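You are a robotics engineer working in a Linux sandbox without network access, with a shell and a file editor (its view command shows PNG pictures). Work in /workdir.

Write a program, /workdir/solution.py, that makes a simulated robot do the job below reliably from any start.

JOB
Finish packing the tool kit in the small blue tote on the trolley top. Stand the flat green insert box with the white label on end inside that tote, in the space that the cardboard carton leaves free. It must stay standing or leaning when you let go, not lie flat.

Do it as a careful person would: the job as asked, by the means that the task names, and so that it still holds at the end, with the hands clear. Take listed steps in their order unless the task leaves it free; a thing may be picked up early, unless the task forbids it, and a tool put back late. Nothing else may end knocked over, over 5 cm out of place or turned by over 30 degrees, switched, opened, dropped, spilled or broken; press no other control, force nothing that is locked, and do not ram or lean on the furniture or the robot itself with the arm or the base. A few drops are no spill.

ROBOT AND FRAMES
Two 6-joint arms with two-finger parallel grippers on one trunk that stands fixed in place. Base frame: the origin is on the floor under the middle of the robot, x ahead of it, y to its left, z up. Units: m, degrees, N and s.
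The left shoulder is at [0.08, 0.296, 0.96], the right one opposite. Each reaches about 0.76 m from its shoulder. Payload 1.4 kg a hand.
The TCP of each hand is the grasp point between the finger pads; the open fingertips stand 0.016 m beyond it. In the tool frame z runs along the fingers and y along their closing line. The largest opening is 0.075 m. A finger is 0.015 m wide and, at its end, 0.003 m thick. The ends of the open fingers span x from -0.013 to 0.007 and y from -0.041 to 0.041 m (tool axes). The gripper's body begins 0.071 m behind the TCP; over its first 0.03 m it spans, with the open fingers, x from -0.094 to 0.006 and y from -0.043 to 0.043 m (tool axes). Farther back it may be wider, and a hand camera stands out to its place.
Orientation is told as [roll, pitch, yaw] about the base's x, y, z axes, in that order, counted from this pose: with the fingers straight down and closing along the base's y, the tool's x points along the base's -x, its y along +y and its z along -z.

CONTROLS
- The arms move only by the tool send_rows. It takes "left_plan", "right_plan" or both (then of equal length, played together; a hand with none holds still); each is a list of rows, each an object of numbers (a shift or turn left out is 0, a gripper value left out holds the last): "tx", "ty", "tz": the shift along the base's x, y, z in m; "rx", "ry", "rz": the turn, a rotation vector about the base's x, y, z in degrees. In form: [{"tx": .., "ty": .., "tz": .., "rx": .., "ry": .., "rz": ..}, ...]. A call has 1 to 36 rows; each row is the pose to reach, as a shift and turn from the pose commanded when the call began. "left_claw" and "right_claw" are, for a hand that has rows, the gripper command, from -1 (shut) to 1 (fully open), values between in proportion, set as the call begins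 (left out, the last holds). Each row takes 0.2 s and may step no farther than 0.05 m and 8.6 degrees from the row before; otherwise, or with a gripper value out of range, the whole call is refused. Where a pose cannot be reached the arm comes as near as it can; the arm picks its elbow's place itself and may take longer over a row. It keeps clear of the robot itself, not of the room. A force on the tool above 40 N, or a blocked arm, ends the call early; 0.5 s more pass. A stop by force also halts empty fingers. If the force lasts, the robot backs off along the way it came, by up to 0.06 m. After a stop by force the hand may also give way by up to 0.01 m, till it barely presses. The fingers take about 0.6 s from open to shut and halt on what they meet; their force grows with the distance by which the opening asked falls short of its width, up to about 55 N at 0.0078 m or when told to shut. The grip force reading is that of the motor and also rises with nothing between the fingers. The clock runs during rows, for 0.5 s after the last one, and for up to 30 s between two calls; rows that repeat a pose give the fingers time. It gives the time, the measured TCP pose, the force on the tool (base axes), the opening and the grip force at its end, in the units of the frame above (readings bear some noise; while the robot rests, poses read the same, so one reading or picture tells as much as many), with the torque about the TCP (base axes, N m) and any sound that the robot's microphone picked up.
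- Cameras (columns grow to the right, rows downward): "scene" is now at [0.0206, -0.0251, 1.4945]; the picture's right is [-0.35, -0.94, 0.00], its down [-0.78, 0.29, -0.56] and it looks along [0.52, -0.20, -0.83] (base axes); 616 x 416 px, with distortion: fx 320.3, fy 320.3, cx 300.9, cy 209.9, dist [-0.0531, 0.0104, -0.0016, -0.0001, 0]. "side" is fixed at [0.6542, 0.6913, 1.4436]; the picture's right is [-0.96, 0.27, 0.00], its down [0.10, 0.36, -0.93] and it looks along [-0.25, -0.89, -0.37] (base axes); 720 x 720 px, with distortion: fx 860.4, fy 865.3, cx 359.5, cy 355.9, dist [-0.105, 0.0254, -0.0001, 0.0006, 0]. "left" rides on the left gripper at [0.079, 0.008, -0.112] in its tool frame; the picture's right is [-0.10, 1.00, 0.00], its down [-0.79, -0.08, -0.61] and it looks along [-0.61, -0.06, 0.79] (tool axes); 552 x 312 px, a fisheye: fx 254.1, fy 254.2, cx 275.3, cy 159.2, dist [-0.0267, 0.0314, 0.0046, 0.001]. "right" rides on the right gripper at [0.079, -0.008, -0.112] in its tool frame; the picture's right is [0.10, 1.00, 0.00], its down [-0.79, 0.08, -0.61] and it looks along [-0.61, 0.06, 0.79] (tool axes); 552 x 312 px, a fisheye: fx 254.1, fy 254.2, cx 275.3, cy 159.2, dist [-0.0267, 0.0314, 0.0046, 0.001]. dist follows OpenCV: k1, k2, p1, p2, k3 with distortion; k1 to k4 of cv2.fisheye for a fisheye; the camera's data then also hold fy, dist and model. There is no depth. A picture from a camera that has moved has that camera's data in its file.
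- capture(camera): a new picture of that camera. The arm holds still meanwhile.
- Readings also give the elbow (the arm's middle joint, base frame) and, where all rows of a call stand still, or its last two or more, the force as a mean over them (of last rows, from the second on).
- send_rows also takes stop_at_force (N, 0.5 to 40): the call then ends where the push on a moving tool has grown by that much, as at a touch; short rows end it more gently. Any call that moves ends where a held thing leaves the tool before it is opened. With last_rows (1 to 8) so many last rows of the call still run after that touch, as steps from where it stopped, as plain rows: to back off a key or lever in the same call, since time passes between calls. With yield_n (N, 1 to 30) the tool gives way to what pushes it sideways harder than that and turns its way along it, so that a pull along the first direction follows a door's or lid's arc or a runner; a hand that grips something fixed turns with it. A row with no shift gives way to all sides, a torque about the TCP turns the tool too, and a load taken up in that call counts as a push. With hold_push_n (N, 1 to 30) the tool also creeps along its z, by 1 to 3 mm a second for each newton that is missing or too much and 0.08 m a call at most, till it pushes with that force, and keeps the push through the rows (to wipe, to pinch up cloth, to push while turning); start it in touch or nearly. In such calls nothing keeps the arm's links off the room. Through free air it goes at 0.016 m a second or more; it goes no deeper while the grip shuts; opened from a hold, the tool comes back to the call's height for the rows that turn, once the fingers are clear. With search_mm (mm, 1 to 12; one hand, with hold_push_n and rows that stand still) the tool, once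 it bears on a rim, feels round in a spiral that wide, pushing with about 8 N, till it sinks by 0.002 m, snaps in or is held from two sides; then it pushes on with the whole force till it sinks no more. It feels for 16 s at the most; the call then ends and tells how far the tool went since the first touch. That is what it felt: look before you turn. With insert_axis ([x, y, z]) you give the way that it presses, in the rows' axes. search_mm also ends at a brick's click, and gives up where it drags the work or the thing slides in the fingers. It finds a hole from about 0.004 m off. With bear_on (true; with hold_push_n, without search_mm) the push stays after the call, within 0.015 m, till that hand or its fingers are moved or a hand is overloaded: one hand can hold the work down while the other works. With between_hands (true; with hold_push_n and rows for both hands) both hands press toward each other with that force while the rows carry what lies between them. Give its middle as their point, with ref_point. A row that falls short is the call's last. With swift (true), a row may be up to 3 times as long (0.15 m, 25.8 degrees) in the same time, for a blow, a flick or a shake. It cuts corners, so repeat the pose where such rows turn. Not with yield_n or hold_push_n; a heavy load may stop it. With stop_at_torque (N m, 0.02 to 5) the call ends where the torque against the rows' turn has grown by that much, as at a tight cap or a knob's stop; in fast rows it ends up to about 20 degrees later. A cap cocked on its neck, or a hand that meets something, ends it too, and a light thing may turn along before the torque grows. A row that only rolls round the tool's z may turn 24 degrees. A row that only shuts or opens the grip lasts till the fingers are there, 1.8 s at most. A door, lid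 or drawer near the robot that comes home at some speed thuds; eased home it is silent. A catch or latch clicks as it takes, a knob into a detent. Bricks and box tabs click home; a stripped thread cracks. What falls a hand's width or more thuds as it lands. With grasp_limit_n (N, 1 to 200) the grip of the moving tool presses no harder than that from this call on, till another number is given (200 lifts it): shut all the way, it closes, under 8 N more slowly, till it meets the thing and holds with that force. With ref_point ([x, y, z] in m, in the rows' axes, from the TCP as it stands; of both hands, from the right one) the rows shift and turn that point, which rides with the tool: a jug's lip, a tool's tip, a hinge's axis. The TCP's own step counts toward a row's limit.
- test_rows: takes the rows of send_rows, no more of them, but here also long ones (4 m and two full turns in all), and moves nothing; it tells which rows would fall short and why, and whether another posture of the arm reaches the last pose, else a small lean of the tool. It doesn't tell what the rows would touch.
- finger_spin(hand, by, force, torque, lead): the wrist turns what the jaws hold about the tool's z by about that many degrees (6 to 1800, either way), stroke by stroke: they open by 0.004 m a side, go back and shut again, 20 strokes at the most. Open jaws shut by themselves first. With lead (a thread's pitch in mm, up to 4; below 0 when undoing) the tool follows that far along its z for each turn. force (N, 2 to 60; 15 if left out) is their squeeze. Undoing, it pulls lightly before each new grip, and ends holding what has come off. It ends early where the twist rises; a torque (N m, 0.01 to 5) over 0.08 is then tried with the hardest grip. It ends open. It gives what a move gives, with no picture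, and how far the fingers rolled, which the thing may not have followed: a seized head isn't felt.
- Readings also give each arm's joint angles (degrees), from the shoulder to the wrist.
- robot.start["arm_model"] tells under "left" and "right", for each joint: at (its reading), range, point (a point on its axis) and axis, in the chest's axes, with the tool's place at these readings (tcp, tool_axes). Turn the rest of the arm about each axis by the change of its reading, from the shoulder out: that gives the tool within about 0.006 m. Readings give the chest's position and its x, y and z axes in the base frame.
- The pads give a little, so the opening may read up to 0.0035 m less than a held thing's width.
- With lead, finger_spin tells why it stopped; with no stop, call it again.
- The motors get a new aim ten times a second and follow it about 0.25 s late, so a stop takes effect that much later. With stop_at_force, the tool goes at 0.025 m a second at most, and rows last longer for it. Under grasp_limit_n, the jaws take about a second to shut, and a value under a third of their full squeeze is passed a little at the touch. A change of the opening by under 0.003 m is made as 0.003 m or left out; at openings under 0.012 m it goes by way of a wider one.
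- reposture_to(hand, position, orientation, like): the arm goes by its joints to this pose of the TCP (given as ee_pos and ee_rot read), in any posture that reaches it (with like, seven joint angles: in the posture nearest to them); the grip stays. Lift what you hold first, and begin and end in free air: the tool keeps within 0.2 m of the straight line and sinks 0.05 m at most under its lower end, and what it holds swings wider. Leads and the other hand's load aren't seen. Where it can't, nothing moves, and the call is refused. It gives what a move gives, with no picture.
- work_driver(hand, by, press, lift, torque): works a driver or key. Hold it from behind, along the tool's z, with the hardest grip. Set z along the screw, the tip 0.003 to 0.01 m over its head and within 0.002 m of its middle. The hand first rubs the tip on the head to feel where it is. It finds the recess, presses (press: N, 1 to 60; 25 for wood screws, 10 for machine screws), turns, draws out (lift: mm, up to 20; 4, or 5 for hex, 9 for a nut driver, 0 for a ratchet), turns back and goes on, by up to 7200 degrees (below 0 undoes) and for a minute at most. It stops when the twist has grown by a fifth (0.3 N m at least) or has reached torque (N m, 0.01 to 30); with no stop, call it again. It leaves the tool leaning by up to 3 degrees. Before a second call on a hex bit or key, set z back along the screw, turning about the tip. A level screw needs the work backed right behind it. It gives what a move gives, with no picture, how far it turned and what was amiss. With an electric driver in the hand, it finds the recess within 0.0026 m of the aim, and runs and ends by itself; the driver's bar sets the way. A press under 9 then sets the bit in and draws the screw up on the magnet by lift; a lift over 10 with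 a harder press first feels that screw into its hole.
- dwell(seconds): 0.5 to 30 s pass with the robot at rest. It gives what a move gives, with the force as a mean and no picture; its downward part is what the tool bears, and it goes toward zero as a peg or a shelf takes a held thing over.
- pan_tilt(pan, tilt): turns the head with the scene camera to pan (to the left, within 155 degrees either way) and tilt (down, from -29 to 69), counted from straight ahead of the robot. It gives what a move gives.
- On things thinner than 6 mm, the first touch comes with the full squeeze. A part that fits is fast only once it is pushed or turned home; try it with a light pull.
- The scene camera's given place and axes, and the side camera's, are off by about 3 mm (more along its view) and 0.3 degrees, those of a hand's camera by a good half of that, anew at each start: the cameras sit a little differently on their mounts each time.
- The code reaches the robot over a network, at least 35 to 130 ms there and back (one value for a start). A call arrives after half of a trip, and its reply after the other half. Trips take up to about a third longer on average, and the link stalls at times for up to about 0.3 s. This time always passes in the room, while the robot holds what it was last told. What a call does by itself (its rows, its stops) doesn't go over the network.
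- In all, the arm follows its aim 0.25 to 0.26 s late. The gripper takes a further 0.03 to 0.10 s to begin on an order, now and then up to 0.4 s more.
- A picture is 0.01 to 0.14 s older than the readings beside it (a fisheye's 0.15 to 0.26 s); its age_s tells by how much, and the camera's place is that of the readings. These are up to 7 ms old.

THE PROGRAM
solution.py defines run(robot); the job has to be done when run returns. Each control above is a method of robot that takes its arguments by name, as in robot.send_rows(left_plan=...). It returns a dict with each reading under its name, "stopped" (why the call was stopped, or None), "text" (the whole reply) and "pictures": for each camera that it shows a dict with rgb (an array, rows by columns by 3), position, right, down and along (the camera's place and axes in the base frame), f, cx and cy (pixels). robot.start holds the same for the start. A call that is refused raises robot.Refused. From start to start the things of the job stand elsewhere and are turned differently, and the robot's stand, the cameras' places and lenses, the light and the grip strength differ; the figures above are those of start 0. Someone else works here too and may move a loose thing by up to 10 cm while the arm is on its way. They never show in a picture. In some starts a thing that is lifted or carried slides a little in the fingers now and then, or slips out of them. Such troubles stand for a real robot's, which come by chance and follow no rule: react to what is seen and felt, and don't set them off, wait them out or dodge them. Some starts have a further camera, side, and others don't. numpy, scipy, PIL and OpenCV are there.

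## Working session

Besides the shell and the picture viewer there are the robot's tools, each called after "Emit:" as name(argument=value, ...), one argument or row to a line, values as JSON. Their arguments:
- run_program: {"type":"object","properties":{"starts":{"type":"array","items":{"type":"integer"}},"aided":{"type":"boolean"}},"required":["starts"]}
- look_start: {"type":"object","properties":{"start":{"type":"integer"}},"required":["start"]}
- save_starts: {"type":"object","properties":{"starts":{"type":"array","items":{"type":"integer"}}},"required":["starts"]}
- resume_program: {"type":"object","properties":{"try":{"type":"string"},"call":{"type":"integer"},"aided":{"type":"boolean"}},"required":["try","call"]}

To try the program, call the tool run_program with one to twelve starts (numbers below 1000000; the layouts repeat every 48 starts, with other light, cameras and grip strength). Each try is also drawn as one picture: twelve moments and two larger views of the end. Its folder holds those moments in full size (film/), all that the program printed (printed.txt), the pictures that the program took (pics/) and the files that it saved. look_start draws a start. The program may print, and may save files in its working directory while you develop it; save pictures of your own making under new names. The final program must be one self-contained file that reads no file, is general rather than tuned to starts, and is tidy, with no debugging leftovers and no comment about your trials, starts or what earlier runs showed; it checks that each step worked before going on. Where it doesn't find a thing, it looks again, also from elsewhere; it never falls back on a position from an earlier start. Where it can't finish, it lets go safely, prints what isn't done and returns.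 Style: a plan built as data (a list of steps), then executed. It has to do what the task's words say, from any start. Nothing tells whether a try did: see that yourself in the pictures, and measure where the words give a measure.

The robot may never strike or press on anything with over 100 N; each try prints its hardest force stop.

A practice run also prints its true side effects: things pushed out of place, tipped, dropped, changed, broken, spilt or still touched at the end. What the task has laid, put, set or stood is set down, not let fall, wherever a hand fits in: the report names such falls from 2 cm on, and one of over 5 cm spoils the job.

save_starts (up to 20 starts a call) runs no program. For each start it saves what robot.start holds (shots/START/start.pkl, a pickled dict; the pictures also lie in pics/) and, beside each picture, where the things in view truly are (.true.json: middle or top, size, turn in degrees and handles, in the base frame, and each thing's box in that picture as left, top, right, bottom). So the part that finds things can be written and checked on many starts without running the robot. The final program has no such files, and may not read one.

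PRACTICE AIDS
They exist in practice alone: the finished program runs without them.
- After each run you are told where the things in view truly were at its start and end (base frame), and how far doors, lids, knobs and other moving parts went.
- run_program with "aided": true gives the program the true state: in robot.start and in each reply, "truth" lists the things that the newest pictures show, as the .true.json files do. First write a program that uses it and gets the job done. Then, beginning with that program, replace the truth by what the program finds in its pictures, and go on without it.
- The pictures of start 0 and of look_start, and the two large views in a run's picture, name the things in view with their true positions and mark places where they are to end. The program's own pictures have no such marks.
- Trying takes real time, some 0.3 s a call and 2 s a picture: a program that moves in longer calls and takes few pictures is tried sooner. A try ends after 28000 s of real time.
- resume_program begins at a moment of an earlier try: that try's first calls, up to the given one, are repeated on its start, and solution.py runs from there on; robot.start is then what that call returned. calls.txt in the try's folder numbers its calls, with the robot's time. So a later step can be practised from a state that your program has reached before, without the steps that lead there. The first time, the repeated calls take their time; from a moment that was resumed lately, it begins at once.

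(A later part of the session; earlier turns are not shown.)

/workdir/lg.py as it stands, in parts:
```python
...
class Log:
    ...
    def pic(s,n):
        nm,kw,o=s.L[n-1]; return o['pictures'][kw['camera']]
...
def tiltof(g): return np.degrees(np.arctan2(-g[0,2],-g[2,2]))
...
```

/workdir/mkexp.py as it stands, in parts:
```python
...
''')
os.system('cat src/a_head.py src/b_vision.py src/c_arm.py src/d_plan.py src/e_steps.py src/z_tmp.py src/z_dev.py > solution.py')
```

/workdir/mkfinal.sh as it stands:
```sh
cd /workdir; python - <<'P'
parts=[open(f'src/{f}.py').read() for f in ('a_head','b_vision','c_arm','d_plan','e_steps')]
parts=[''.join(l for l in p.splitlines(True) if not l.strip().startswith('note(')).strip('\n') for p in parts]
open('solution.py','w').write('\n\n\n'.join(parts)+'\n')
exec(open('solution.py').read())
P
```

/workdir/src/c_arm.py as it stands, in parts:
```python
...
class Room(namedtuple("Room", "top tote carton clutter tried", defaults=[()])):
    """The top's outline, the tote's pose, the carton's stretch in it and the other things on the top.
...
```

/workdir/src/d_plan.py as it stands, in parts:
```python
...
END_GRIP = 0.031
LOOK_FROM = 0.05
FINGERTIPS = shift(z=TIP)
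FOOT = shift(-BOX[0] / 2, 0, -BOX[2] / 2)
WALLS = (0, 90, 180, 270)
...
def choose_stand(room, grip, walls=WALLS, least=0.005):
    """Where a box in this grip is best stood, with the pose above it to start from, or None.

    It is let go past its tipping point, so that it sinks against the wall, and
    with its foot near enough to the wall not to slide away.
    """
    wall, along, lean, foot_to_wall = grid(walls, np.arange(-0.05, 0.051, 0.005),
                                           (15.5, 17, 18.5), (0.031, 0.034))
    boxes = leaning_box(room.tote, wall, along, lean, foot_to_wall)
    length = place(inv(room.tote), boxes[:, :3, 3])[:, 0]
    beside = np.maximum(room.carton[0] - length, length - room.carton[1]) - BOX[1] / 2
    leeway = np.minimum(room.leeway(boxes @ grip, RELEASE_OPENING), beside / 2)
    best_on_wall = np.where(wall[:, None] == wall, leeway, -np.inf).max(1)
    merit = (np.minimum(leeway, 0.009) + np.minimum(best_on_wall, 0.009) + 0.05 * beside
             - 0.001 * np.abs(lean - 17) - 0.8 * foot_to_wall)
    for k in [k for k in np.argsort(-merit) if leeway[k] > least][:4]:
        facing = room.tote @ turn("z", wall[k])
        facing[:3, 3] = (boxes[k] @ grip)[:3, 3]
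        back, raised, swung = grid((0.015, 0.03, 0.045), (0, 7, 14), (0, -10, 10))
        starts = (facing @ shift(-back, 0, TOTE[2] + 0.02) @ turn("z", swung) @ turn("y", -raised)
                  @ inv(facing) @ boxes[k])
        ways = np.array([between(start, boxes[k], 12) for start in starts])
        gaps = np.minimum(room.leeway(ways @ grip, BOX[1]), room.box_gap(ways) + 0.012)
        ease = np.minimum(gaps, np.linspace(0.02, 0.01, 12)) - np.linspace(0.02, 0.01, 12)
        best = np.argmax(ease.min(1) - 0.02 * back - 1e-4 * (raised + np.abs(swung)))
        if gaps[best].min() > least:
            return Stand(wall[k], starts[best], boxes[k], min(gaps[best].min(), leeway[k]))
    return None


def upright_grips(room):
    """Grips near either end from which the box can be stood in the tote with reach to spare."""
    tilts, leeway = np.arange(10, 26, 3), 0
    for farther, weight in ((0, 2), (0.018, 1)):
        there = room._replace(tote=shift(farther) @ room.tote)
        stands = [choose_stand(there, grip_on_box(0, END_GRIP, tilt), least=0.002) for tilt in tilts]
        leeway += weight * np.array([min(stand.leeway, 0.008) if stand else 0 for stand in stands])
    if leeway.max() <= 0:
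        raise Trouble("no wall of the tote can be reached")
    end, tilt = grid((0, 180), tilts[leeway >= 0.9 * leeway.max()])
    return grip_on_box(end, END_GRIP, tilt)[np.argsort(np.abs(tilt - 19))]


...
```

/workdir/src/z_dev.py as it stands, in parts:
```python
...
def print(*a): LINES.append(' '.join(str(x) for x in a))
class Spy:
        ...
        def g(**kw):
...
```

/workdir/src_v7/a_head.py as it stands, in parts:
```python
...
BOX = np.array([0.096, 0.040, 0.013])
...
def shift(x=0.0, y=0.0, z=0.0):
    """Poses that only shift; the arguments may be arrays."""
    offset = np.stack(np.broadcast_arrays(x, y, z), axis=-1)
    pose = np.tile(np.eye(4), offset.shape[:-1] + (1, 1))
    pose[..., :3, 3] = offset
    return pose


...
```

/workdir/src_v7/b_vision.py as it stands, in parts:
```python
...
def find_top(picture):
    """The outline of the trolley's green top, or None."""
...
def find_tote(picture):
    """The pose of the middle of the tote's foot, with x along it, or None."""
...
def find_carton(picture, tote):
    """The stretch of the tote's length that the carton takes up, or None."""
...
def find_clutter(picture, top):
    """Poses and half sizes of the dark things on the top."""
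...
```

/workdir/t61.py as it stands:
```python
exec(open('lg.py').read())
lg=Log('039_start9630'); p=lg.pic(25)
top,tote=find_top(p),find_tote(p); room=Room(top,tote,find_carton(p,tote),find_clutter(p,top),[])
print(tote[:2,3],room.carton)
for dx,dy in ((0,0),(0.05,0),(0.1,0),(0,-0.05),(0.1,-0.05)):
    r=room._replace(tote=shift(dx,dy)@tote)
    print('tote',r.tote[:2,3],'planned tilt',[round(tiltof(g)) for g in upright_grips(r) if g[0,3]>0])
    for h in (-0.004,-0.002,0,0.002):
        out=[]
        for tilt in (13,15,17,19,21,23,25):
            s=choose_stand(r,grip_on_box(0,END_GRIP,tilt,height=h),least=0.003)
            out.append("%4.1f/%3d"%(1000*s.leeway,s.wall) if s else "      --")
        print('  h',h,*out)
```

Emit:
run_program(
  starts=[9621,9602,9615,9625,1010,1023,1029,1033,1058,1071,1077,1081],
  aided=true,
)

```text
start 9621: the program ran to its end; ended at 172 s after 108 calls; force stops 0; side effects: none; picture: runs/040_start9621/film.png
truly, at the start (base frame, m): carbide insert box middle [0.58, -0.293, 0.906], turned -115.0 degrees; small parts tote middle [0.6, -0.031, 0.95], turned -90.0 degrees; circlips carton middle [0.6, -0.086, 0.925], turned -90.0 degrees; ring gauge middle [0.5, 0.335, 0.528], turned -90.0 degrees; steel bush middle [0.55, -0.255, 0.54], turned -90.0 degrees; hand tap middle [0.479, -0.148, 0.526], turned 60.0 degrees; flange nut middle [0.48, 0.135, 0.528], turned -90.0 degrees
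truly, at the end (base frame, m): carbide insert box middle [0.647, -0.006, 0.953], turned 1.0 degrees; small parts tote middle [0.6, -0.031, 0.95], turned -90.0 degrees; ring gauge middle [0.5, 0.335, 0.528], turned -90.0 degrees; flange nut middle [0.48, 0.135, 0.528], turned -90.0 degrees
carry !find_it_with_the carry SLIP !carry_the_box_to carry stand !dip_its_foot_int stand The job is done

start 9602: the program ran to its end; ended at 99 s after 70 calls; force stops 0; side effects: none; picture: runs/040_start9602/film.png
truly, at the start (base frame, m): carbide insert box middle [0.585, -0.386, 0.906], turned 178.0 degrees; small parts tote middle [0.6, -0.031, 0.95], turned -90.0 degrees; circlips carton middle [0.6, -0.086, 0.925], turned -90.0 degrees; ring gauge middle [0.5, 0.335, 0.528], turned -90.0 degrees; steel bush middle [0.55, -0.255, 0.54], turned -90.0 degrees; hand tap middle [0.479, -0.148, 0.526], turned 60.0 degrees; flange nut middle [0.48, 0.135, 0.528], turned -90.0 degrees; hand tap middle [0.548, 0.203, 0.524], turned 40.0 degrees
truly, at the end (base frame, m): carbide insert box middle [0.647, -0.007, 0.953], turned 1.0 degrees; small parts tote middle [0.6, -0.031, 0.95], turned -90.0 degrees; ring gauge middle [0.5, 0.335, 0.528], turned -90.0 degrees; flange nut middle [0.48, 0.135, 0.528], turned -90.0 degrees; hand tap middle [0.548, 0.203, 0.524], turned 40.0 degrees
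carry SLIP !carry_the_box_to carry stand The job is done

start 9615: the program ran to its end; ended at 73 s after 53 calls; force stops 0; side effects: none; picture: runs/040_start9615/film.png
truly, at the start (base frame, m): carbide insert box middle [0.504, -0.27, 0.906], turned -42.0 degrees; small parts tote middle [0.6, -0.031, 0.95], turned -90.0 degrees; circlips carton middle [0.6, -0.086, 0.925], turned -90.0 degrees; ring gauge middle [0.5, 0.335, 0.528], turned -90.0 degrees; steel bush middle [0.55, -0.255, 0.54], turned -90.0 degrees; hand tap middle [0.479, -0.148, 0.526], turned 60.0 degrees; flange nut middle [0.48, 0.135, 0.528], turned -90.0 degrees; hand tap middle [0.548, 0.203, 0.524], turned 40.0 degrees
truly, at the end (base frame, m): carbide insert box middle [0.643, 0.011, 0.952], turned -178.0 degrees; small parts tote middle [0.6, -0.031, 0.95], turned -90.0 degrees; ring gauge middle [0.5, 0.335, 0.528], turned -90.0 degrees; flange nut middle [0.48, 0.135, 0.528], turned -90.0 degrees; hand tap middle [0.548, 0.203, 0.524], turned 40.0 degrees
carry stand The job is done

start 9625: the program ran to its end; ended at 87 s after 63 calls; force stops 0; side effects: none; picture: runs/040_start9625/film.png
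truly, at the start (base frame, m): carbide insert box middle [0.537, -0.293, 0.906], turned 58.0 degrees; small parts tote middle [0.6, -0.031, 0.95], turned -90.0 degrees; circlips carton middle [0.6, -0.086, 0.925], turned -90.0 degrees; ring gauge middle [0.5, 0.335, 0.528], turned -90.0 degrees; steel bush middle [0.55, -0.255, 0.54], turned -90.0 degrees; hand tap middle [0.479, -0.148, 0.526], turned 60.0 degrees; flange nut middle [0.48, 0.135, 0.528], turned -90.0 degrees; hand tap middle [0.548, 0.203, 0.524], turned 40.0 degrees
truly, at the end (base frame, m): carbide insert box middle [0.645, 0.004, 0.953], turned 180.0 degrees; small parts tote middle [0.6, -0.031, 0.95], turned -90.0 degrees; ring gauge middle [0.5, 0.335, 0.528], turned -90.0 degrees; flange nut middle [0.48, 0.135, 0.528], turned -90.0 degrees; hand tap middle [0.548, 0.203, 0.524], turned 40.0 degrees
carry stand The job is done

start 1010: the program ran to its end; ended at 84 s after 56 calls; force stops 0; side effects: none; picture: runs/040_start1010/film.png
truly, at the start (base frame, m): carbide insert box middle [0.585, -0.386, 0.906], turned 178.0 degrees; small parts tote middle [0.6, -0.031, 0.95], turned -90.0 degrees; circlips carton middle [0.6, -0.086, 0.925], turned -90.0 degrees; ring gauge middle [0.5, 0.335, 0.528], turned -90.0 degrees; steel bush middle [0.55, -0.255, 0.54], turned -90.0 degrees; hand tap middle [0.479, -0.148, 0.526], turned 60.0 degrees; flange nut middle [0.48, 0.135, 0.528], turned -90.0 degrees; hand tap middle [0.548, 0.203, 0.524], turned 40.0 degrees
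truly, at the end (base frame, m): carbide insert box middle [0.644, 0.007, 0.952], turned 1.0 degrees; small parts tote middle [0.6, -0.031, 0.95], turned -90.0 degrees; ring gauge middle [0.5, 0.335, 0.528], turned -90.0 degrees; flange nut middle [0.48, 0.135, 0.528], turned -90.0 degrees; hand tap middle [0.548, 0.203, 0.524], turned 40.0 degrees
carry stand The job is done

start 1023: the program ran to its end; ended at 97 s after 76 calls; force stops 0; side effects: none; picture: runs/040_start1023/film.png
truly, at the start (base frame, m): carbide insert box middle [0.504, -0.27, 0.906], turned -42.0 degrees; small parts tote middle [0.6, -0.031, 0.95], turned -90.0 degrees; circlips carton middle [0.6, -0.086, 0.925], turned -90.0 degrees; ring gauge middle [0.5, 0.335, 0.528], turned -90.0 degrees; steel bush middle [0.55, -0.255, 0.54], turned -90.0 degrees; hand tap middle [0.479, -0.148, 0.526], turned 60.0 degrees; flange nut middle [0.48, 0.135, 0.528], turned -90.0 degrees; hand tap middle [0.548, 0.203, 0.524], turned 40.0 degrees
truly, at the end (base frame, m): carbide insert box middle [0.645, 0.015, 0.953], turned 179.0 degrees; small parts tote middle [0.6, -0.031, 0.95], turned -90.0 degrees; ring gauge middle [0.5, 0.335, 0.528], turned -90.0 degrees; flange nut middle [0.48, 0.135, 0.528], turned -90.0 degrees; hand tap middle [0.548, 0.203, 0.524], turned 40.0 degrees
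carry !close_in_on_it:_ carry stand The job is done

start 1029: the program ran to its end; ended at 80 s after 58 calls; force stops 0; side effects: none; picture: runs/040_start1029/film.png
truly, at the start (base frame, m): carbide insert box middle [0.58, -0.293, 0.906], turned -115.0 degrees; small parts tote middle [0.6, -0.031, 0.95], turned -90.0 degrees; circlips carton middle [0.6, -0.086, 0.925], turned -90.0 degrees; ring gauge middle [0.5, 0.335, 0.528], turned -90.0 degrees; steel bush middle [0.55, -0.255, 0.54], turned -90.0 degrees; hand tap middle [0.479, -0.148, 0.526], turned 60.0 degrees; flange nut middle [0.48, 0.135, 0.528], turned -90.0 degrees
truly, at the end (base frame, m): carbide insert box middle [0.645, -0.025, 0.953], turned 0.0 degrees; small parts tote middle [0.6, -0.031, 0.95], turned -90.0 degrees; ring gauge middle [0.5, 0.335, 0.528], turned -90.0 degrees; flange nut middle [0.48, 0.135, 0.528], turned -90.0 degrees
carry stand The job is done

start 1033: the program ran to its end; ended at 75 s after 51 calls; force stops 0; side effects: none; picture: runs/040_start1033/film.png
truly, at the start (base frame, m): carbide insert box middle [0.537, -0.293, 0.906], turned 58.0 degrees; small parts tote middle [0.6, -0.031, 0.95], turned -90.0 degrees; circlips carton middle [0.6, -0.086, 0.925], turned -90.0 degrees; ring gauge middle [0.5, 0.335, 0.528], turned -90.0 degrees; steel bush middle [0.55, -0.255, 0.54], turned -90.0 degrees; hand tap middle [0.479, -0.148, 0.526], turned 60.0 degrees; flange nut middle [0.48, 0.135, 0.528], turned -90.0 degrees; hand tap middle [0.548, 0.203, 0.524], turned 40.0 degrees
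truly, at the end (base frame, m): carbide insert box middle [0.647, -0.007, 0.953], turned -179.0 degrees; small parts tote middle [0.6, -0.031, 0.95], turned -90.0 degrees; ring gauge middle [0.5, 0.335, 0.528], turned -90.0 degrees; flange nut middle [0.48, 0.135, 0.528], turned -90.0 degrees; hand tap middle [0.548, 0.203, 0.524], turned 40.0 degrees
carry stand The job is done

start 1058: the program ran to its end; ended at 103 s after 78 calls; force stops 0; side effects: none; picture: runs/040_start1058/film.png
truly, at the start (base frame, m): carbide insert box middle [0.585, -0.386, 0.906], turned 178.0 degrees; small parts tote middle [0.6, -0.031, 0.95], turned -90.0 degrees; circlips carton middle [0.6, -0.086, 0.925], turned -90.0 degrees; ring gauge middle [0.5, 0.335, 0.528], turned -90.0 degrees; steel bush middle [0.55, -0.255, 0.54], turned -90.0 degrees; hand tap middle [0.479, -0.148, 0.526], turned 60.0 degrees; flange nut middle [0.48, 0.135, 0.528], turned -90.0 degrees; hand tap middle [0.548, 0.203, 0.524], turned 40.0 degrees
truly, at the end (base frame, m): carbide insert box middle [0.647, -0.01, 0.953], turned 2.0 degrees; small parts tote middle [0.6, -0.031, 0.95], turned -90.0 degrees; ring gauge middle [0.5, 0.335, 0.528], turned -90.0 degrees; flange nut middle [0.48, 0.135, 0.528], turned -90.0 degrees; hand tap middle [0.548, 0.203, 0.524], turned 40.0 degrees
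carry !close_in_on_it:_ carry stand The job is done

start 1071: the program ran to its end; ended at 78 s after 57 calls; force stops 0; side effects: none; picture: runs/040_start1071/film.png
truly, at the start (base frame, m): carbide insert box middle [0.504, -0.27, 0.906], turned -42.0 degrees; small parts tote middle [0.6, -0.031, 0.95], turned -90.0 degrees; circlips carton middle [0.6, -0.086, 0.925], turned -90.0 degrees; ring gauge middle [0.5, 0.335, 0.528], turned -90.0 degrees; steel bush middle [0.55, -0.255, 0.54], turned -90.0 degrees; hand tap middle [0.479, -0.148, 0.526], turned 60.0 degrees; flange nut middle [0.48, 0.135, 0.528], turned -90.0 degrees; hand tap middle [0.548, 0.203, 0.524], turned 40.0 degrees
truly, at the end (base frame, m): carbide insert box middle [0.644, 0.021, 0.952], turned -179.0 degrees; small parts tote middle [0.6, -0.031, 0.95], turned -90.0 degrees; ring gauge middle [0.5, 0.335, 0.528], turned -90.0 degrees; flange nut middle [0.48, 0.135, 0.528], turned -90.0 degrees; hand tap middle [0.548, 0.203, 0.524], turned 40.0 degrees
carry stand The job is done

start 1077: the program ran to its end; ended at 127 s after 87 calls; force stops 0; side effects: none; picture: runs/040_start1077/film.png
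truly, at the start (base frame, m): carbide insert box middle [0.58, -0.293, 0.906], turned -115.0 degrees; small parts tote middle [0.6, -0.031, 0.95], turned -90.0 degrees; circlips carton middle [0.6, -0.086, 0.925], turned -90.0 degrees; ring gauge middle [0.5, 0.335, 0.528], turned -90.0 degrees; steel bush middle [0.55, -0.255, 0.54], turned -90.0 degrees; hand tap middle [0.479, -0.148, 0.526], turned 60.0 degrees; flange nut middle [0.48, 0.135, 0.528], turned -90.0 degrees
truly, at the end (base frame, m): carbide insert box middle [0.644, 0.019, 0.952], turned 0.0 degrees; small parts tote middle [0.6, -0.031, 0.95], turned -90.0 degrees; ring gauge middle [0.5, 0.335, 0.528], turned -90.0 degrees; flange nut middle [0.48, 0.135, 0.528], turned -90.0 degrees
carry stand !close_in_on_it:_ carry stand The job is done

start 1081: the program ran to its end; ended at 104 s after 70 calls; force stops 0; side effects: none; picture: runs/040_start1081/film.png
truly, at the start (base frame, m): carbide insert box middle [0.537, -0.293, 0.906], turned 58.0 degrees; small parts tote middle [0.6, -0.031, 0.95], turned -90.0 degrees; circlips carton middle [0.6, -0.086, 0.925], turned -90.0 degrees; ring gauge middle [0.5, 0.335, 0.528], turned -90.0 degrees; steel bush middle [0.55, -0.255, 0.54], turned -90.0 degrees; hand tap middle [0.479, -0.148, 0.526], turned 60.0 degrees; flange nut middle [0.48, 0.135, 0.528], turned -90.0 degrees; hand tap middle [0.548, 0.203, 0.524], turned 40.0 degrees
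truly, at the end (base frame, m): carbide insert box middle [0.647, -0.003, 0.953], turned -179.0 degrees; small parts tote middle [0.6, -0.031, 0.95], turned -90.0 degrees; ring gauge middle [0.5, 0.335, 0.528], turned -90.0 degrees; flange nut middle [0.48, 0.135, 0.528], turned -90.0 degrees; hand tap middle [0.548, 0.203, 0.524], turned 40.0 degrees
carry !close_in_on_it:_ carry stand The job is done
```

```bash
cd /workdir && for s in 9621 9602 9615 9625 1010 1023 1029 1033 1058 1071 1077 1081; do echo -n "$s: "; grep -E "^ +[0-9]+ stand |Trouble: could not (dip|lower|set|tip)" runs/040_start$s/notes.txt | awk '/Trouble/{printf "%s; ",$0; next}{printf "%s %s/%s %s; ",$4,$6,$7,($8=="["?$9:$8)}'; echo; done; sed -n '/MOVE stand/,$p' runs/040_start1029/notes.txt | grep -vE "^[0-9]+ (check|move|find)" | cut -c1-185
```

```text
9621: 0.006 16.0/15.6 0.02; Trouble: could not dip its foot into the tote: the box cannot be stood from this grip; 0.004 13.0/13.1 0.03; 0.006 13.0/15.6 0.02; 0.007 13.0/15.4 0.02; 0.006 13.0/16.1 0.02; 
9602: 0.004 13.0/12.8 0.04; 0.008 13.0/14.7 0.03; 0.008 13.0/14.8 0.02; 0.007 13.0/15.1 0.02; 
9615: 0.008 13.0/13.2 0.035; 0.008 13.0/13.2 0.035; 0.007 13.0/11.9 0.045; 0.006 13.0/11.9 0.04; 
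9625: 0.005 13.0/12.8 0.02; 0.006 13.0/12.9 0.02; 0.006 13.0/13.3 0.015; 0.009 13.0/12.1 0.035; 
1010: 0.003 13.0/12.2 0.045; 0.003 13.0/12.5 0.04; 0.007 13.0/12.2 0.04; 0.007 13.0/12.2 0.035; 
1023: 0.005 13.0/12.2 0.035; 0.008 13.0/12.0 0.02; 0.008 13.0/11.6 0.04; 0.005 13.0/11.3 0.045; 
1029: 0.006 13.0/14.1 0.025; 0.002 13.0/18.6 0.01; 0.0 13.0/19.7 0.005; 0.001 13.0/19.3 0.005; 
1033: 0.007 16.0/16.9 0.02; 0.009 16.0/15.6 0.025; 0.007 16.0/15.4 0.02; 0.007 16.0/16.1 0.02; 
1058: 0.004 13.0/11.3 0.04; 0.006 13.0/14.2 0.025; 0.009 13.0/13.8 0.025; 0.006 13.0/14.0 0.015; 
1071: 0.007 13.0/13.6 0.03; 0.006 13.0/12.6 0.045; 0.007 13.0/11.6 0.04; 0.006 13.0/11.6 0.045; 
1077: 0.007 13.0/13.9 0.025; 0.005 13.0/13.0 0.035; 0.005 13.0/13.0 0.035; 0.008 13.0/12.8 0.045; 
1081: 0.006 13.0/14.1 0.025; 0.005 13.0/15.2 0.02; 0.008 13.0/13.9 0.025; 0.007 13.0/14.9 0.025; 
   25 MOVE stand True [ 0.4715 -0.2515] -98.587 [ 0.0346 -0.      0.0121] [-0.225   0.     -0.9744] False
26 go over the box: t 41.4 [0.464, -0.2676, 0.9682] [0.3, 12.5, -97.9] F [-4.0, 0.4, -1.0] w 0.0618 0.1 q [-6.6 27.5 76.  75.9 77.5 91.4]
   27 sight 1.0 [-0.0033 -0.0006 -0.0012  1.5523  0.2689 -3.1462]
   30 miss 0.988 [-0.0094 -0.0011  0.0175] [-0.0024 -0.0006 -0.0001  2.3613  0.2897 -2.9991]
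   30 height 0.019 False
30 close in on it: t 43.9 [0.4631, -0.2776, 0.9351] [-0.9, 14.5, -102.2] F [-0.1, 0.6, 1.4] w 0.0618 0.1 q [-8.9 27.7 84.  68.3 75.5 93.2]
   34 miss 0.989 [-0.0009 -0.0003  0.0015] [-0.002  -0.0011 -0.0006  1.9325  0.2529 -2.8118]
   34 height 0.002 False
34 bring the fingers round it: t 46.5 [0.4625, -0.2862, 0.9184] [-0.4, 15.6, -101.6] F [-0.2, -0.4, 3.3] w 0.0618 0.1 q [-10.5  28.5  86.9  64.7  74.4  91. ]
   38 miss 0.991 [-0.0003 -0.0003  0.0016] [-0.0022  0.0003 -0.0007  1.833   0.0154 -2.6295]
   38 height 0.002 True
38 feel for the top: t 49.0 [0.4623, -0.2856, 0.9183] [-0.5, 16.4, -101.9] F [-3.0, -0.2, 2.6] w 0.0618 0.0 q [-10.8  28.5  87.3  64.5  73.6  91. ]
39 grasp the box: t 51.7 [0.4592, -0.2857, 0.9178] [-1.2, 15.8, -101.8] F [-1.7, -0.9, 3.5] w 0.0399 18.9 q [-10.6  28.5  87.2  65.3  74.2  90.9]
41 lift it: t 53.8 [0.4592, -0.287, 0.9345] [-1.8, 15.0, -101.8] F [0.1, -0.7, -2.7] w 0.0399 18.8 q [-10.5  28.4  83.3  69.8  74.9  90.9]
      [42 right] ('box', [0.464, -0.251, 0.922], -101.0, 1, [0.914, 0.929]) ('tote', [0.6, -0.031], -90.0)
   42 held 0.991 [ 0.002  -0.001  -0.0004 -0.5487  0.4493  1.8143] [0.0364 0.0022 0.0107] 0.963
   42 stand 270.0 0.006 tilt 13.0 14.1 [ 0.025 -0.036] 74.5
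43 tip it upright over the tote: t 61.2 [0.6141, -0.005, 1.116] [-7.5, -72.7, 8.2] F [-2.7, -3.0, -1.5] w 0.0396 17.7 q [ 35.9  41.2  45.4  24.2 123.7   9.6]
      [44 right] ('box', [0.625, -0.007, 1.079], 136.0, 94, [1.029, 1.129]) ('tote', [0.6, -0.031], -90.0)
   44 held 0.975 [-0.0008 -0.0004  0.0049 -0.0996 -4.4907 -1.872 ] [0.038  0.0017 0.0128] 0.968
   45 check tote 0.581 [ 0.0002  0.0009 -0.      0.0002  0.0002  0.2142]
   45 stand 270.0 0.002 tilt 13.0 18.6 [ 0.01  -0.036] 74.5
      [47 right] ('box', [0.625, -0.016, 1.036], 44.0, 87, [0.987, 1.085]) ('tote', [0.6, -0.031], -90.0)
   47 held 0.971 [-0.0004  0.     -0.0003  0.0166 -1.0261  0.0321] [0.0377 0.0017 0.0119] 0.97
   47 tote 0.859 [ 0.0002  0.0031 -0.0003  2.1272  0.5723 -0.3262]
47 dip its foot into the tote: t 63.3 [0.6202, -0.0175, 1.0738] [-1.5, -65.8, 0.4] F [-6.0, -3.8, -2.4] w 0.0396 17.5 q [ 33.8  45.   42.5  31.3 121.6  15.3]
   47 stand 270.0 0.0 tilt 13.0 19.7 [ 0.005 -0.036] 74.5
      [49 right] ('box', [0.633, -0.024, 1.003], 1.0, 81, [0.954, 1.051]) ('tote', [0.6, -0.031], -90.0)
   49 held 0.974 [ 0.0003  0.0001  0.0002 -0.044   0.3491 -0.0245] [0.038  0.0016 0.0122] 0.97
   49 tote 0.871 [-0.0002 -0.0014  0.0007  0.0399 -0.024  -0.2755]
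49 lower it further: t 64.9 [0.6316, -0.0272, 1.0422] [3.5, -59.7, -4.3] F [4.1, 3.3, 1.9] w 0.0396 17.4 q [ 31.1  51.   34.4  38.9 116.7  19.1]
   49 stand 270.0 0.001 tilt 13.0 19.3 [ 0.005 -0.036] 74.5
   51 foot miss [-0.001  -0.0002  0.0003  0.2289 -0.1504  0.143 ]
   51 down [ 0.0048 -0.035   0.0053] 74.642
      [52 right] ('box', [0.64, -0.025, 0.953], -1.0, 76, [0.905, 1.001]) ('tote', [0.6, -0.031], -90.0)
52 set its foot on the floor: t 67.6 [0.6419, -0.0278, 0.9933] [3.5, -54.7, -4.2] F [3.8, 2.8, 2.8] w 0.0396 17.7 q [ 29.8  58.2  28.9  42.1 113.9  20.7]
53 let it lean on the wall: t 69.4 [0.6423, -0.028, 0.993] [3.5, -54.7, -4.2] F [3.1, 1.5, 2.5] w 0.0537 0.0 q [ 29.8  58.2  29.   42.  114.   20.7]
54 draw the fingers back: t 71.0 [0.6162, -0.0298, 1.0013] [2.5, -53.8, -3.6] F [7.9, 4.4, 1.9] w 0.0537 0.2 q [ 31.1  49.1  43.2  38.3 115.   21.7]
55 rise out of the tote: t 73.9 [0.6146, -0.004, 1.1131] [-6.9, -72.3, 7.5] F [6.3, 3.4, 1.5] w 0.0537 0.0 q [ 36.   41.9  44.3  25.1 123.8  10.1]
      [58 scene] ('box', [0.645, -0.025, 0.953], 0.0, 71, [0.905, 1.0]) ('tote', [0.6, -0.031], -90.0)
The job is done: the insert box stands on end in the tote.
```

View /workdir/runs/040_start1029/film.png

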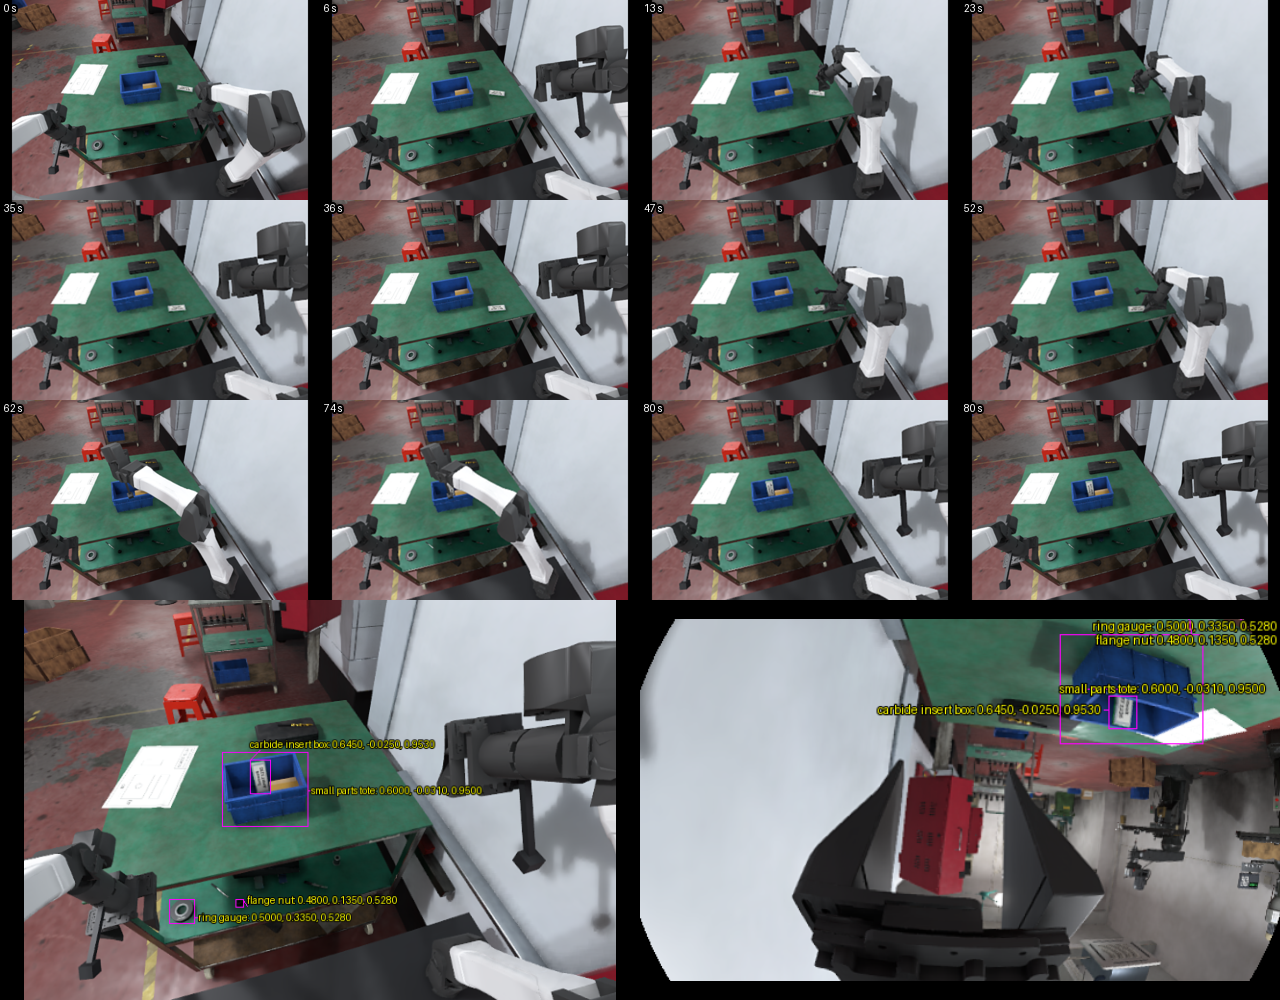

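```bash
cd /workdir && ls start0 start0/pics; cat start0/pics/000_scene*.json | head -c 2500
```

```text
start0:
pics

start0/pics:
000_left.json
000_left.png
000_right.json
000_right.png
000_scene.json
000_scene.png
000_side.json
000_side.png
{"position": [0.0206, -0.0251, 1.4945], "right": [-0.3532, -0.9356, 0.0], "down": [-0.775, 0.2926, -0.5602], "along": [0.5241, -0.1978, -0.8284], "f": 320.3, "cx": 300.9, "cy": 209.9, "fy": 320.3, "dist": [-0.0531, 0.0104, -0.0016, -0.0001, 0], "model": "radial", "age_s": 0.12}
```

View /workdir/start0/pics/000_scene.png

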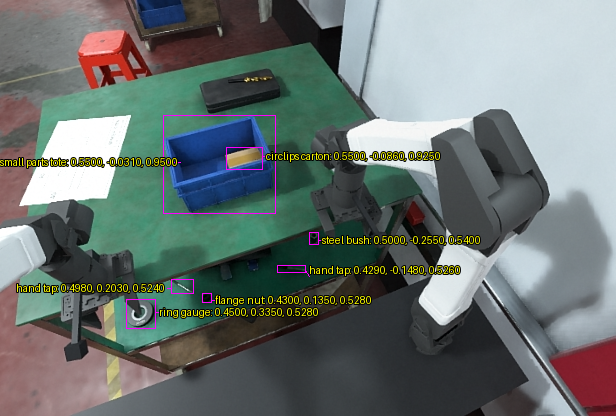

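```bash
cd /workdir && python - <<'P'
def sub(f,a,b):
    s=open(f).read(); assert s.count(a)==1,(f,a,s.count(a)); open(f,'w').write(s.replace(a,b))
sub('src/d_plan.py',"length - room.carton[1]) - BOX[1] / 2\n","length - room.carton[1]) - BOX[1] / 2 - CARTON_GAP\n")
sub('src/d_plan.py',"LOOK_FROM = 0.05\n","LOOK_FROM = 0.05\nCARTON_GAP = 0.004\n")
P
sed -i 's/least=0.003/least=0.002/; s/(13,15,17,19,21,23,25)/(10,11.5,13,15,17,19,21)/; s/for dx,dy in .*/for dx,dy in ((0,0),(0.1,0),(0.103,0.003),(0.1,-0.05)):/; s/"%4.1f\/%3d"%(1000\*s.leeway,s.wall)/"%4.1f\/%3d"%(1000*s.leeway,1000*(inv(r.tote)@s.final)[0,3])/' t61.py && python t61.py
```

```text
[ 0.4979 -0.0291] (np.float64(-0.091), np.float64(-0.01499999999999993))
tote [ 0.4979 -0.0291] planned tilt [19, 22, 16, 25]
  h -0.004       --       --       --  4.5/ 44  6.7/ 44  6.8/ 44  6.8/ 44
  h -0.002       --       --  2.5/ 49  6.4/ 44  8.7/ 39  8.5/ 44  8.7/ 44
  h 0       --  5.5/ 44  6.7/ 44  8.4/ 39  7.6/ 44  7.6/ 44  7.6/ 44
  h 0.002  3.9/ 44  7.5/ 39  6.2/ 44  7.3/ 44  7.3/ 44  9.0/ 44  9.6/ 44
tote [ 0.5979 -0.0291] planned tilt [16, 13]
  h -0.004       --  2.5/ 49  2.9/ 39  3.4/ 34  3.7/ 19       --       --
  h -0.002  2.5/ 49  2.5/ 49  2.5/ 39  5.3/ 29  4.6/ 19  2.6/ 14       --
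  h 0  2.2/ 49  5.5/ 44  6.7/ 34  7.0/ 29  5.5/ 19  3.0/ 14       --
  h 0.002  3.9/ 44  7.5/ 39  6.2/ 34  7.9/ 29  5.5/ 19  2.8/ 14       --
tote [ 0.6009 -0.0261] planned tilt [13]
  h -0.004       --  2.5/ 49  2.9/ 29  3.5/ 24  2.8/ 14       --       --
  h -0.002  2.5/ 49  2.5/ 49  2.5/ 29  5.3/ 24  3.0/ 14       --       --
  h 0  2.2/ 49  5.5/ 39  4.3/ 29  6.2/ 24  2.8/ 19       --       --
  h 0.002  3.9/ 44  7.5/ 34  6.2/ 24  7.1/ 24  3.7/ 19       --       --
tote [ 0.5979 -0.0791] planned tilt [19, 16]
  h -0.004       --  2.5/ 49  2.9/ 44  4.5/ 44  6.7/ 44  6.8/ 44  6.8/ 29
  h -0.002  2.5/ 49  2.5/ 49  2.5/ 49  6.4/ 44  8.7/ 39  8.5/ 44  8.7/ 29
  h 0  2.2/ 49  5.5/ 44  6.7/ 44  8.4/ 39  7.6/ 44  7.6/ 44  7.6/ 29
  h 0.002  3.9/ 44  7.5/ 39  6.2/ 44  7.3/ 44  7.3/ 44  9.0/ 44  9.2/ 29
```

```bash
cd /workdir && sed -i 's/np.arange(10, 26, 3), 0/np.arange(12, 25, 2.5), 0/' src/d_plan.py && cat > t63.py <<'P'
exec(open('lg.py').read())
lg=Log('039_start9630'); p=lg.pic(25)
top,tote=find_top(p),find_tote(p); room=Room(top,tote,find_carton(p,tote),find_clutter(p,top),[])
for dx in (0,0.05,0.095,0.1,0.105,0.11):
  for dy in (0.004,-0.004,-0.05):
    r=room._replace(tote=shift(dx,dy)@tote); t=time.time()
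    print(r.tote[:2,3],[round(tiltof(g),1) for g in upright_grips(r) if g[0,3]>0],round(time.time()-t,1),end=' | ')
  print()
P
python t63.py
```

```text
[ 0.4979 -0.0251] [np.float64(19.5), np.float64(17.0), np.float64(22.0), np.float64(14.5), np.float64(24.5)] 0.4 | [ 0.4979 -0.0331] [np.float64(19.5), np.float64(17.0), np.float64(22.0), np.float64(14.5), np.float64(24.5)] 0.4 | [ 0.4979 -0.0791] [np.float64(19.5), np.float64(17.0), np.float64(22.0), np.float64(14.5), np.float64(24.5)] 0.4 | 
[ 0.5479 -0.0251] [np.float64(19.5), np.float64(17.0), np.float64(22.0), np.float64(14.5)] 0.3 | [ 0.5479 -0.0331] [np.float64(19.5), np.float64(17.0), np.float64(22.0), np.float64(14.5)] 0.3 | [ 0.5479 -0.0791] [np.float64(19.5), np.float64(17.0), np.float64(22.0), np.float64(14.5), np.float64(24.5)] 0.4 | 
[ 0.5929 -0.0251] [np.float64(14.5), np.float64(12.0)] 0.2 | [ 0.5929 -0.0331] [np.float64(14.5)] 0.2 | [ 0.5929 -0.0791] [np.float64(19.5), np.float64(17.0), np.float64(14.5)] 0.3 | 
[ 0.5979 -0.0251] [np.float64(14.5), np.float64(12.0)] 0.1 | [ 0.5979 -0.0331] [np.float64(14.5), np.float64(12.0)] 0.2 | [ 0.5979 -0.0791] [np.float64(17.0), np.float64(14.5)] 0.3 | 
[ 0.6029 -0.0251] [np.float64(14.5), np.float64(12.0)] 0.1 | [ 0.6029 -0.0331] [np.float64(14.5), np.float64(12.0)] 0.1 | [ 0.6029 -0.0791] [np.float64(17.0), np.float64(14.5)] 0.3 | 
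[ 0.6079 -0.0251] [np.float64(12.0)] 0.1 | [ 0.6079 -0.0331] [np.float64(14.5), np.float64(12.0)] 0.1 | [ 0.6079 -0.0791] [np.float64(17.0), np.float64(14.5)] 0.2 | 
```

```bash
cd /workdir && sh mkfinal.sh && cp solution.py final_v4.py && rm -rf src_v8 && cp -r src src_v8 && diff final_v3.py solution.py; awk 'length>110' solution.py | wc -l; grep -nE "note\(|truth|open\(|pickle|tiltof" solution.py; python -m pyflakes solution.py 2>/dev/null
```

```text
580c580,584
<     """The right arm, moved by rows, with its newest reading and how far its command lies below the tool."""
---
>     """The right arm, moved by rows, with its newest reading.
> 
>     push is how far its command lies below the tool, touches whether it has
>     settled on something and camera_offset corrects its camera's place (tool frame).
>     """
585c589,590
<         self.push = 0.0
---
>         self.push, self.touches = 0.0, False
>         self.camera_offset = np.zeros(3)
636c641
<         aim = drawn_in(goal)
---
>         aim, self.touches = drawn_in(goal), False
641c646
<                 aim = shift(z=(self.pose - aim)[2, 3]) @ aim
---
>                 aim, self.touches = shift(z=(self.pose - aim)[2, 3]) @ aim, True
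644c649
<         if norm((goal - self.pose)[:3, 3]) > tolerance + 0.006:
---
>         if norm((goal - self.pose)[:3, 3]) > tolerance + (0.01 if self.touches else 0.006):
667c672,674
<         return self.robot.capture(camera=camera)["pictures"][camera]
---
>         picture = self.robot.capture(camera=camera)["pictures"][camera]
>         offset = self.pose[:3, :3] @ self.camera_offset if camera == "right" else np.zeros(3)
>         return {**picture, "position": picture["position"] + offset}
700a708
> CARTON_GAP = 0.004
786c794
<     beside = np.maximum(room.carton[0] - length, length - room.carton[1]) - BOX[1] / 2
---
>     beside = np.maximum(room.carton[0] - length, length - room.carton[1]) - BOX[1] / 2 - CARTON_GAP
788c796,798
<     merit = np.minimum(leeway, 0.009) + 0.05 * beside - 0.001 * np.abs(lean - 17) - 0.8 * foot_to_wall
---
>     best_on_wall = np.where(wall[:, None] == wall, leeway, -np.inf).max(1)
>     merit = (np.minimum(leeway, 0.009) + np.minimum(best_on_wall, 0.009) + 0.05 * beside
>              - 0.001 * np.abs(lean - 17) - 0.8 * foot_to_wall)
806c816
<     tilts, leeway = np.arange(10, 26, 3), 0
---
>     tilts, leeway = np.arange(12, 25, 2.5), 0
931a942
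> CAMERA_ERROR = 0.01
1011a1023
>         self.hand.camera_offset = np.zeros(3)
1034,1036c1046,1048
<     def close_in(self, distance, tolerance):
<         """Approach the box and see it again from there."""
<         self.approach(distance, tolerance)
---
>     def see_again(self):
>         """Track the box, and correct the camera by the fingertips, which cannot be lower than the top."""
>         hand = self.hand
1038c1050
<         seen, fit = track_face(self.hand.look("right"), self.face, guesses, SEEN_AGAIN)
---
>         seen, fit = track_face(hand.look("right"), self.face, guesses, SEEN_AGAIN)
1041c1053,1062
<         self.seen, self.grip = seen, inv(seen) @ self.hand.pose
---
>         height = place(inv(seen) @ hand.pose, hand_balls(hand.opening)[:4, :3])[:, 2].min() + BOX[2] / 2
>         if height < (CAMERA_ERROR if hand.touches else 0):
>             hand.camera_offset += height * hand.pose[2, :3]
>             seen = shift(z=height) @ seen
>         self.seen, self.grip = seen, inv(seen) @ hand.pose
> 
>     def close_in(self, distance, tolerance):
>         """Approach the box and see it again from there."""
>         self.approach(distance, tolerance)
>         self.see_again()
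1051a1073,1078
>     def feel_top(self):
>         """Set the fingertips on the top, which gives the deepest hold."""
>         if not self.hand.touches:
>             self.hand.settle(shift(z=-0.006) @ self.hand.pose)
>             self.see_again()
> 
1168c1195
<         self.plan_stand(WALLS, 0.003)
---
>         self.plan_stand(WALLS, 0.002)
1228a1256,1257
> STRADDLE = Step("bring the fingers round it", Job.straddle)
> FEEL_TOP = Step("feel for the top", Job.feel_top)
1248,1249c1277
< PICKING = [Step("bring the fingers round it", Job.straddle),
<            Step("grasp the box", Job.grasp),
---
> PICKING = [Step("grasp the box", Job.grasp),
1274,1275c1302,1303
<          "carry": REACHING + PICKING + LAYING,
<          "stand": REACHING + PICKING + STANDING}
---
>          "carry": REACHING + [STRADDLE] + PICKING + LAYING,
>          "stand": REACHING + [STRADDLE, FEEL_TOP] + PICKING + STANDING}
0
```

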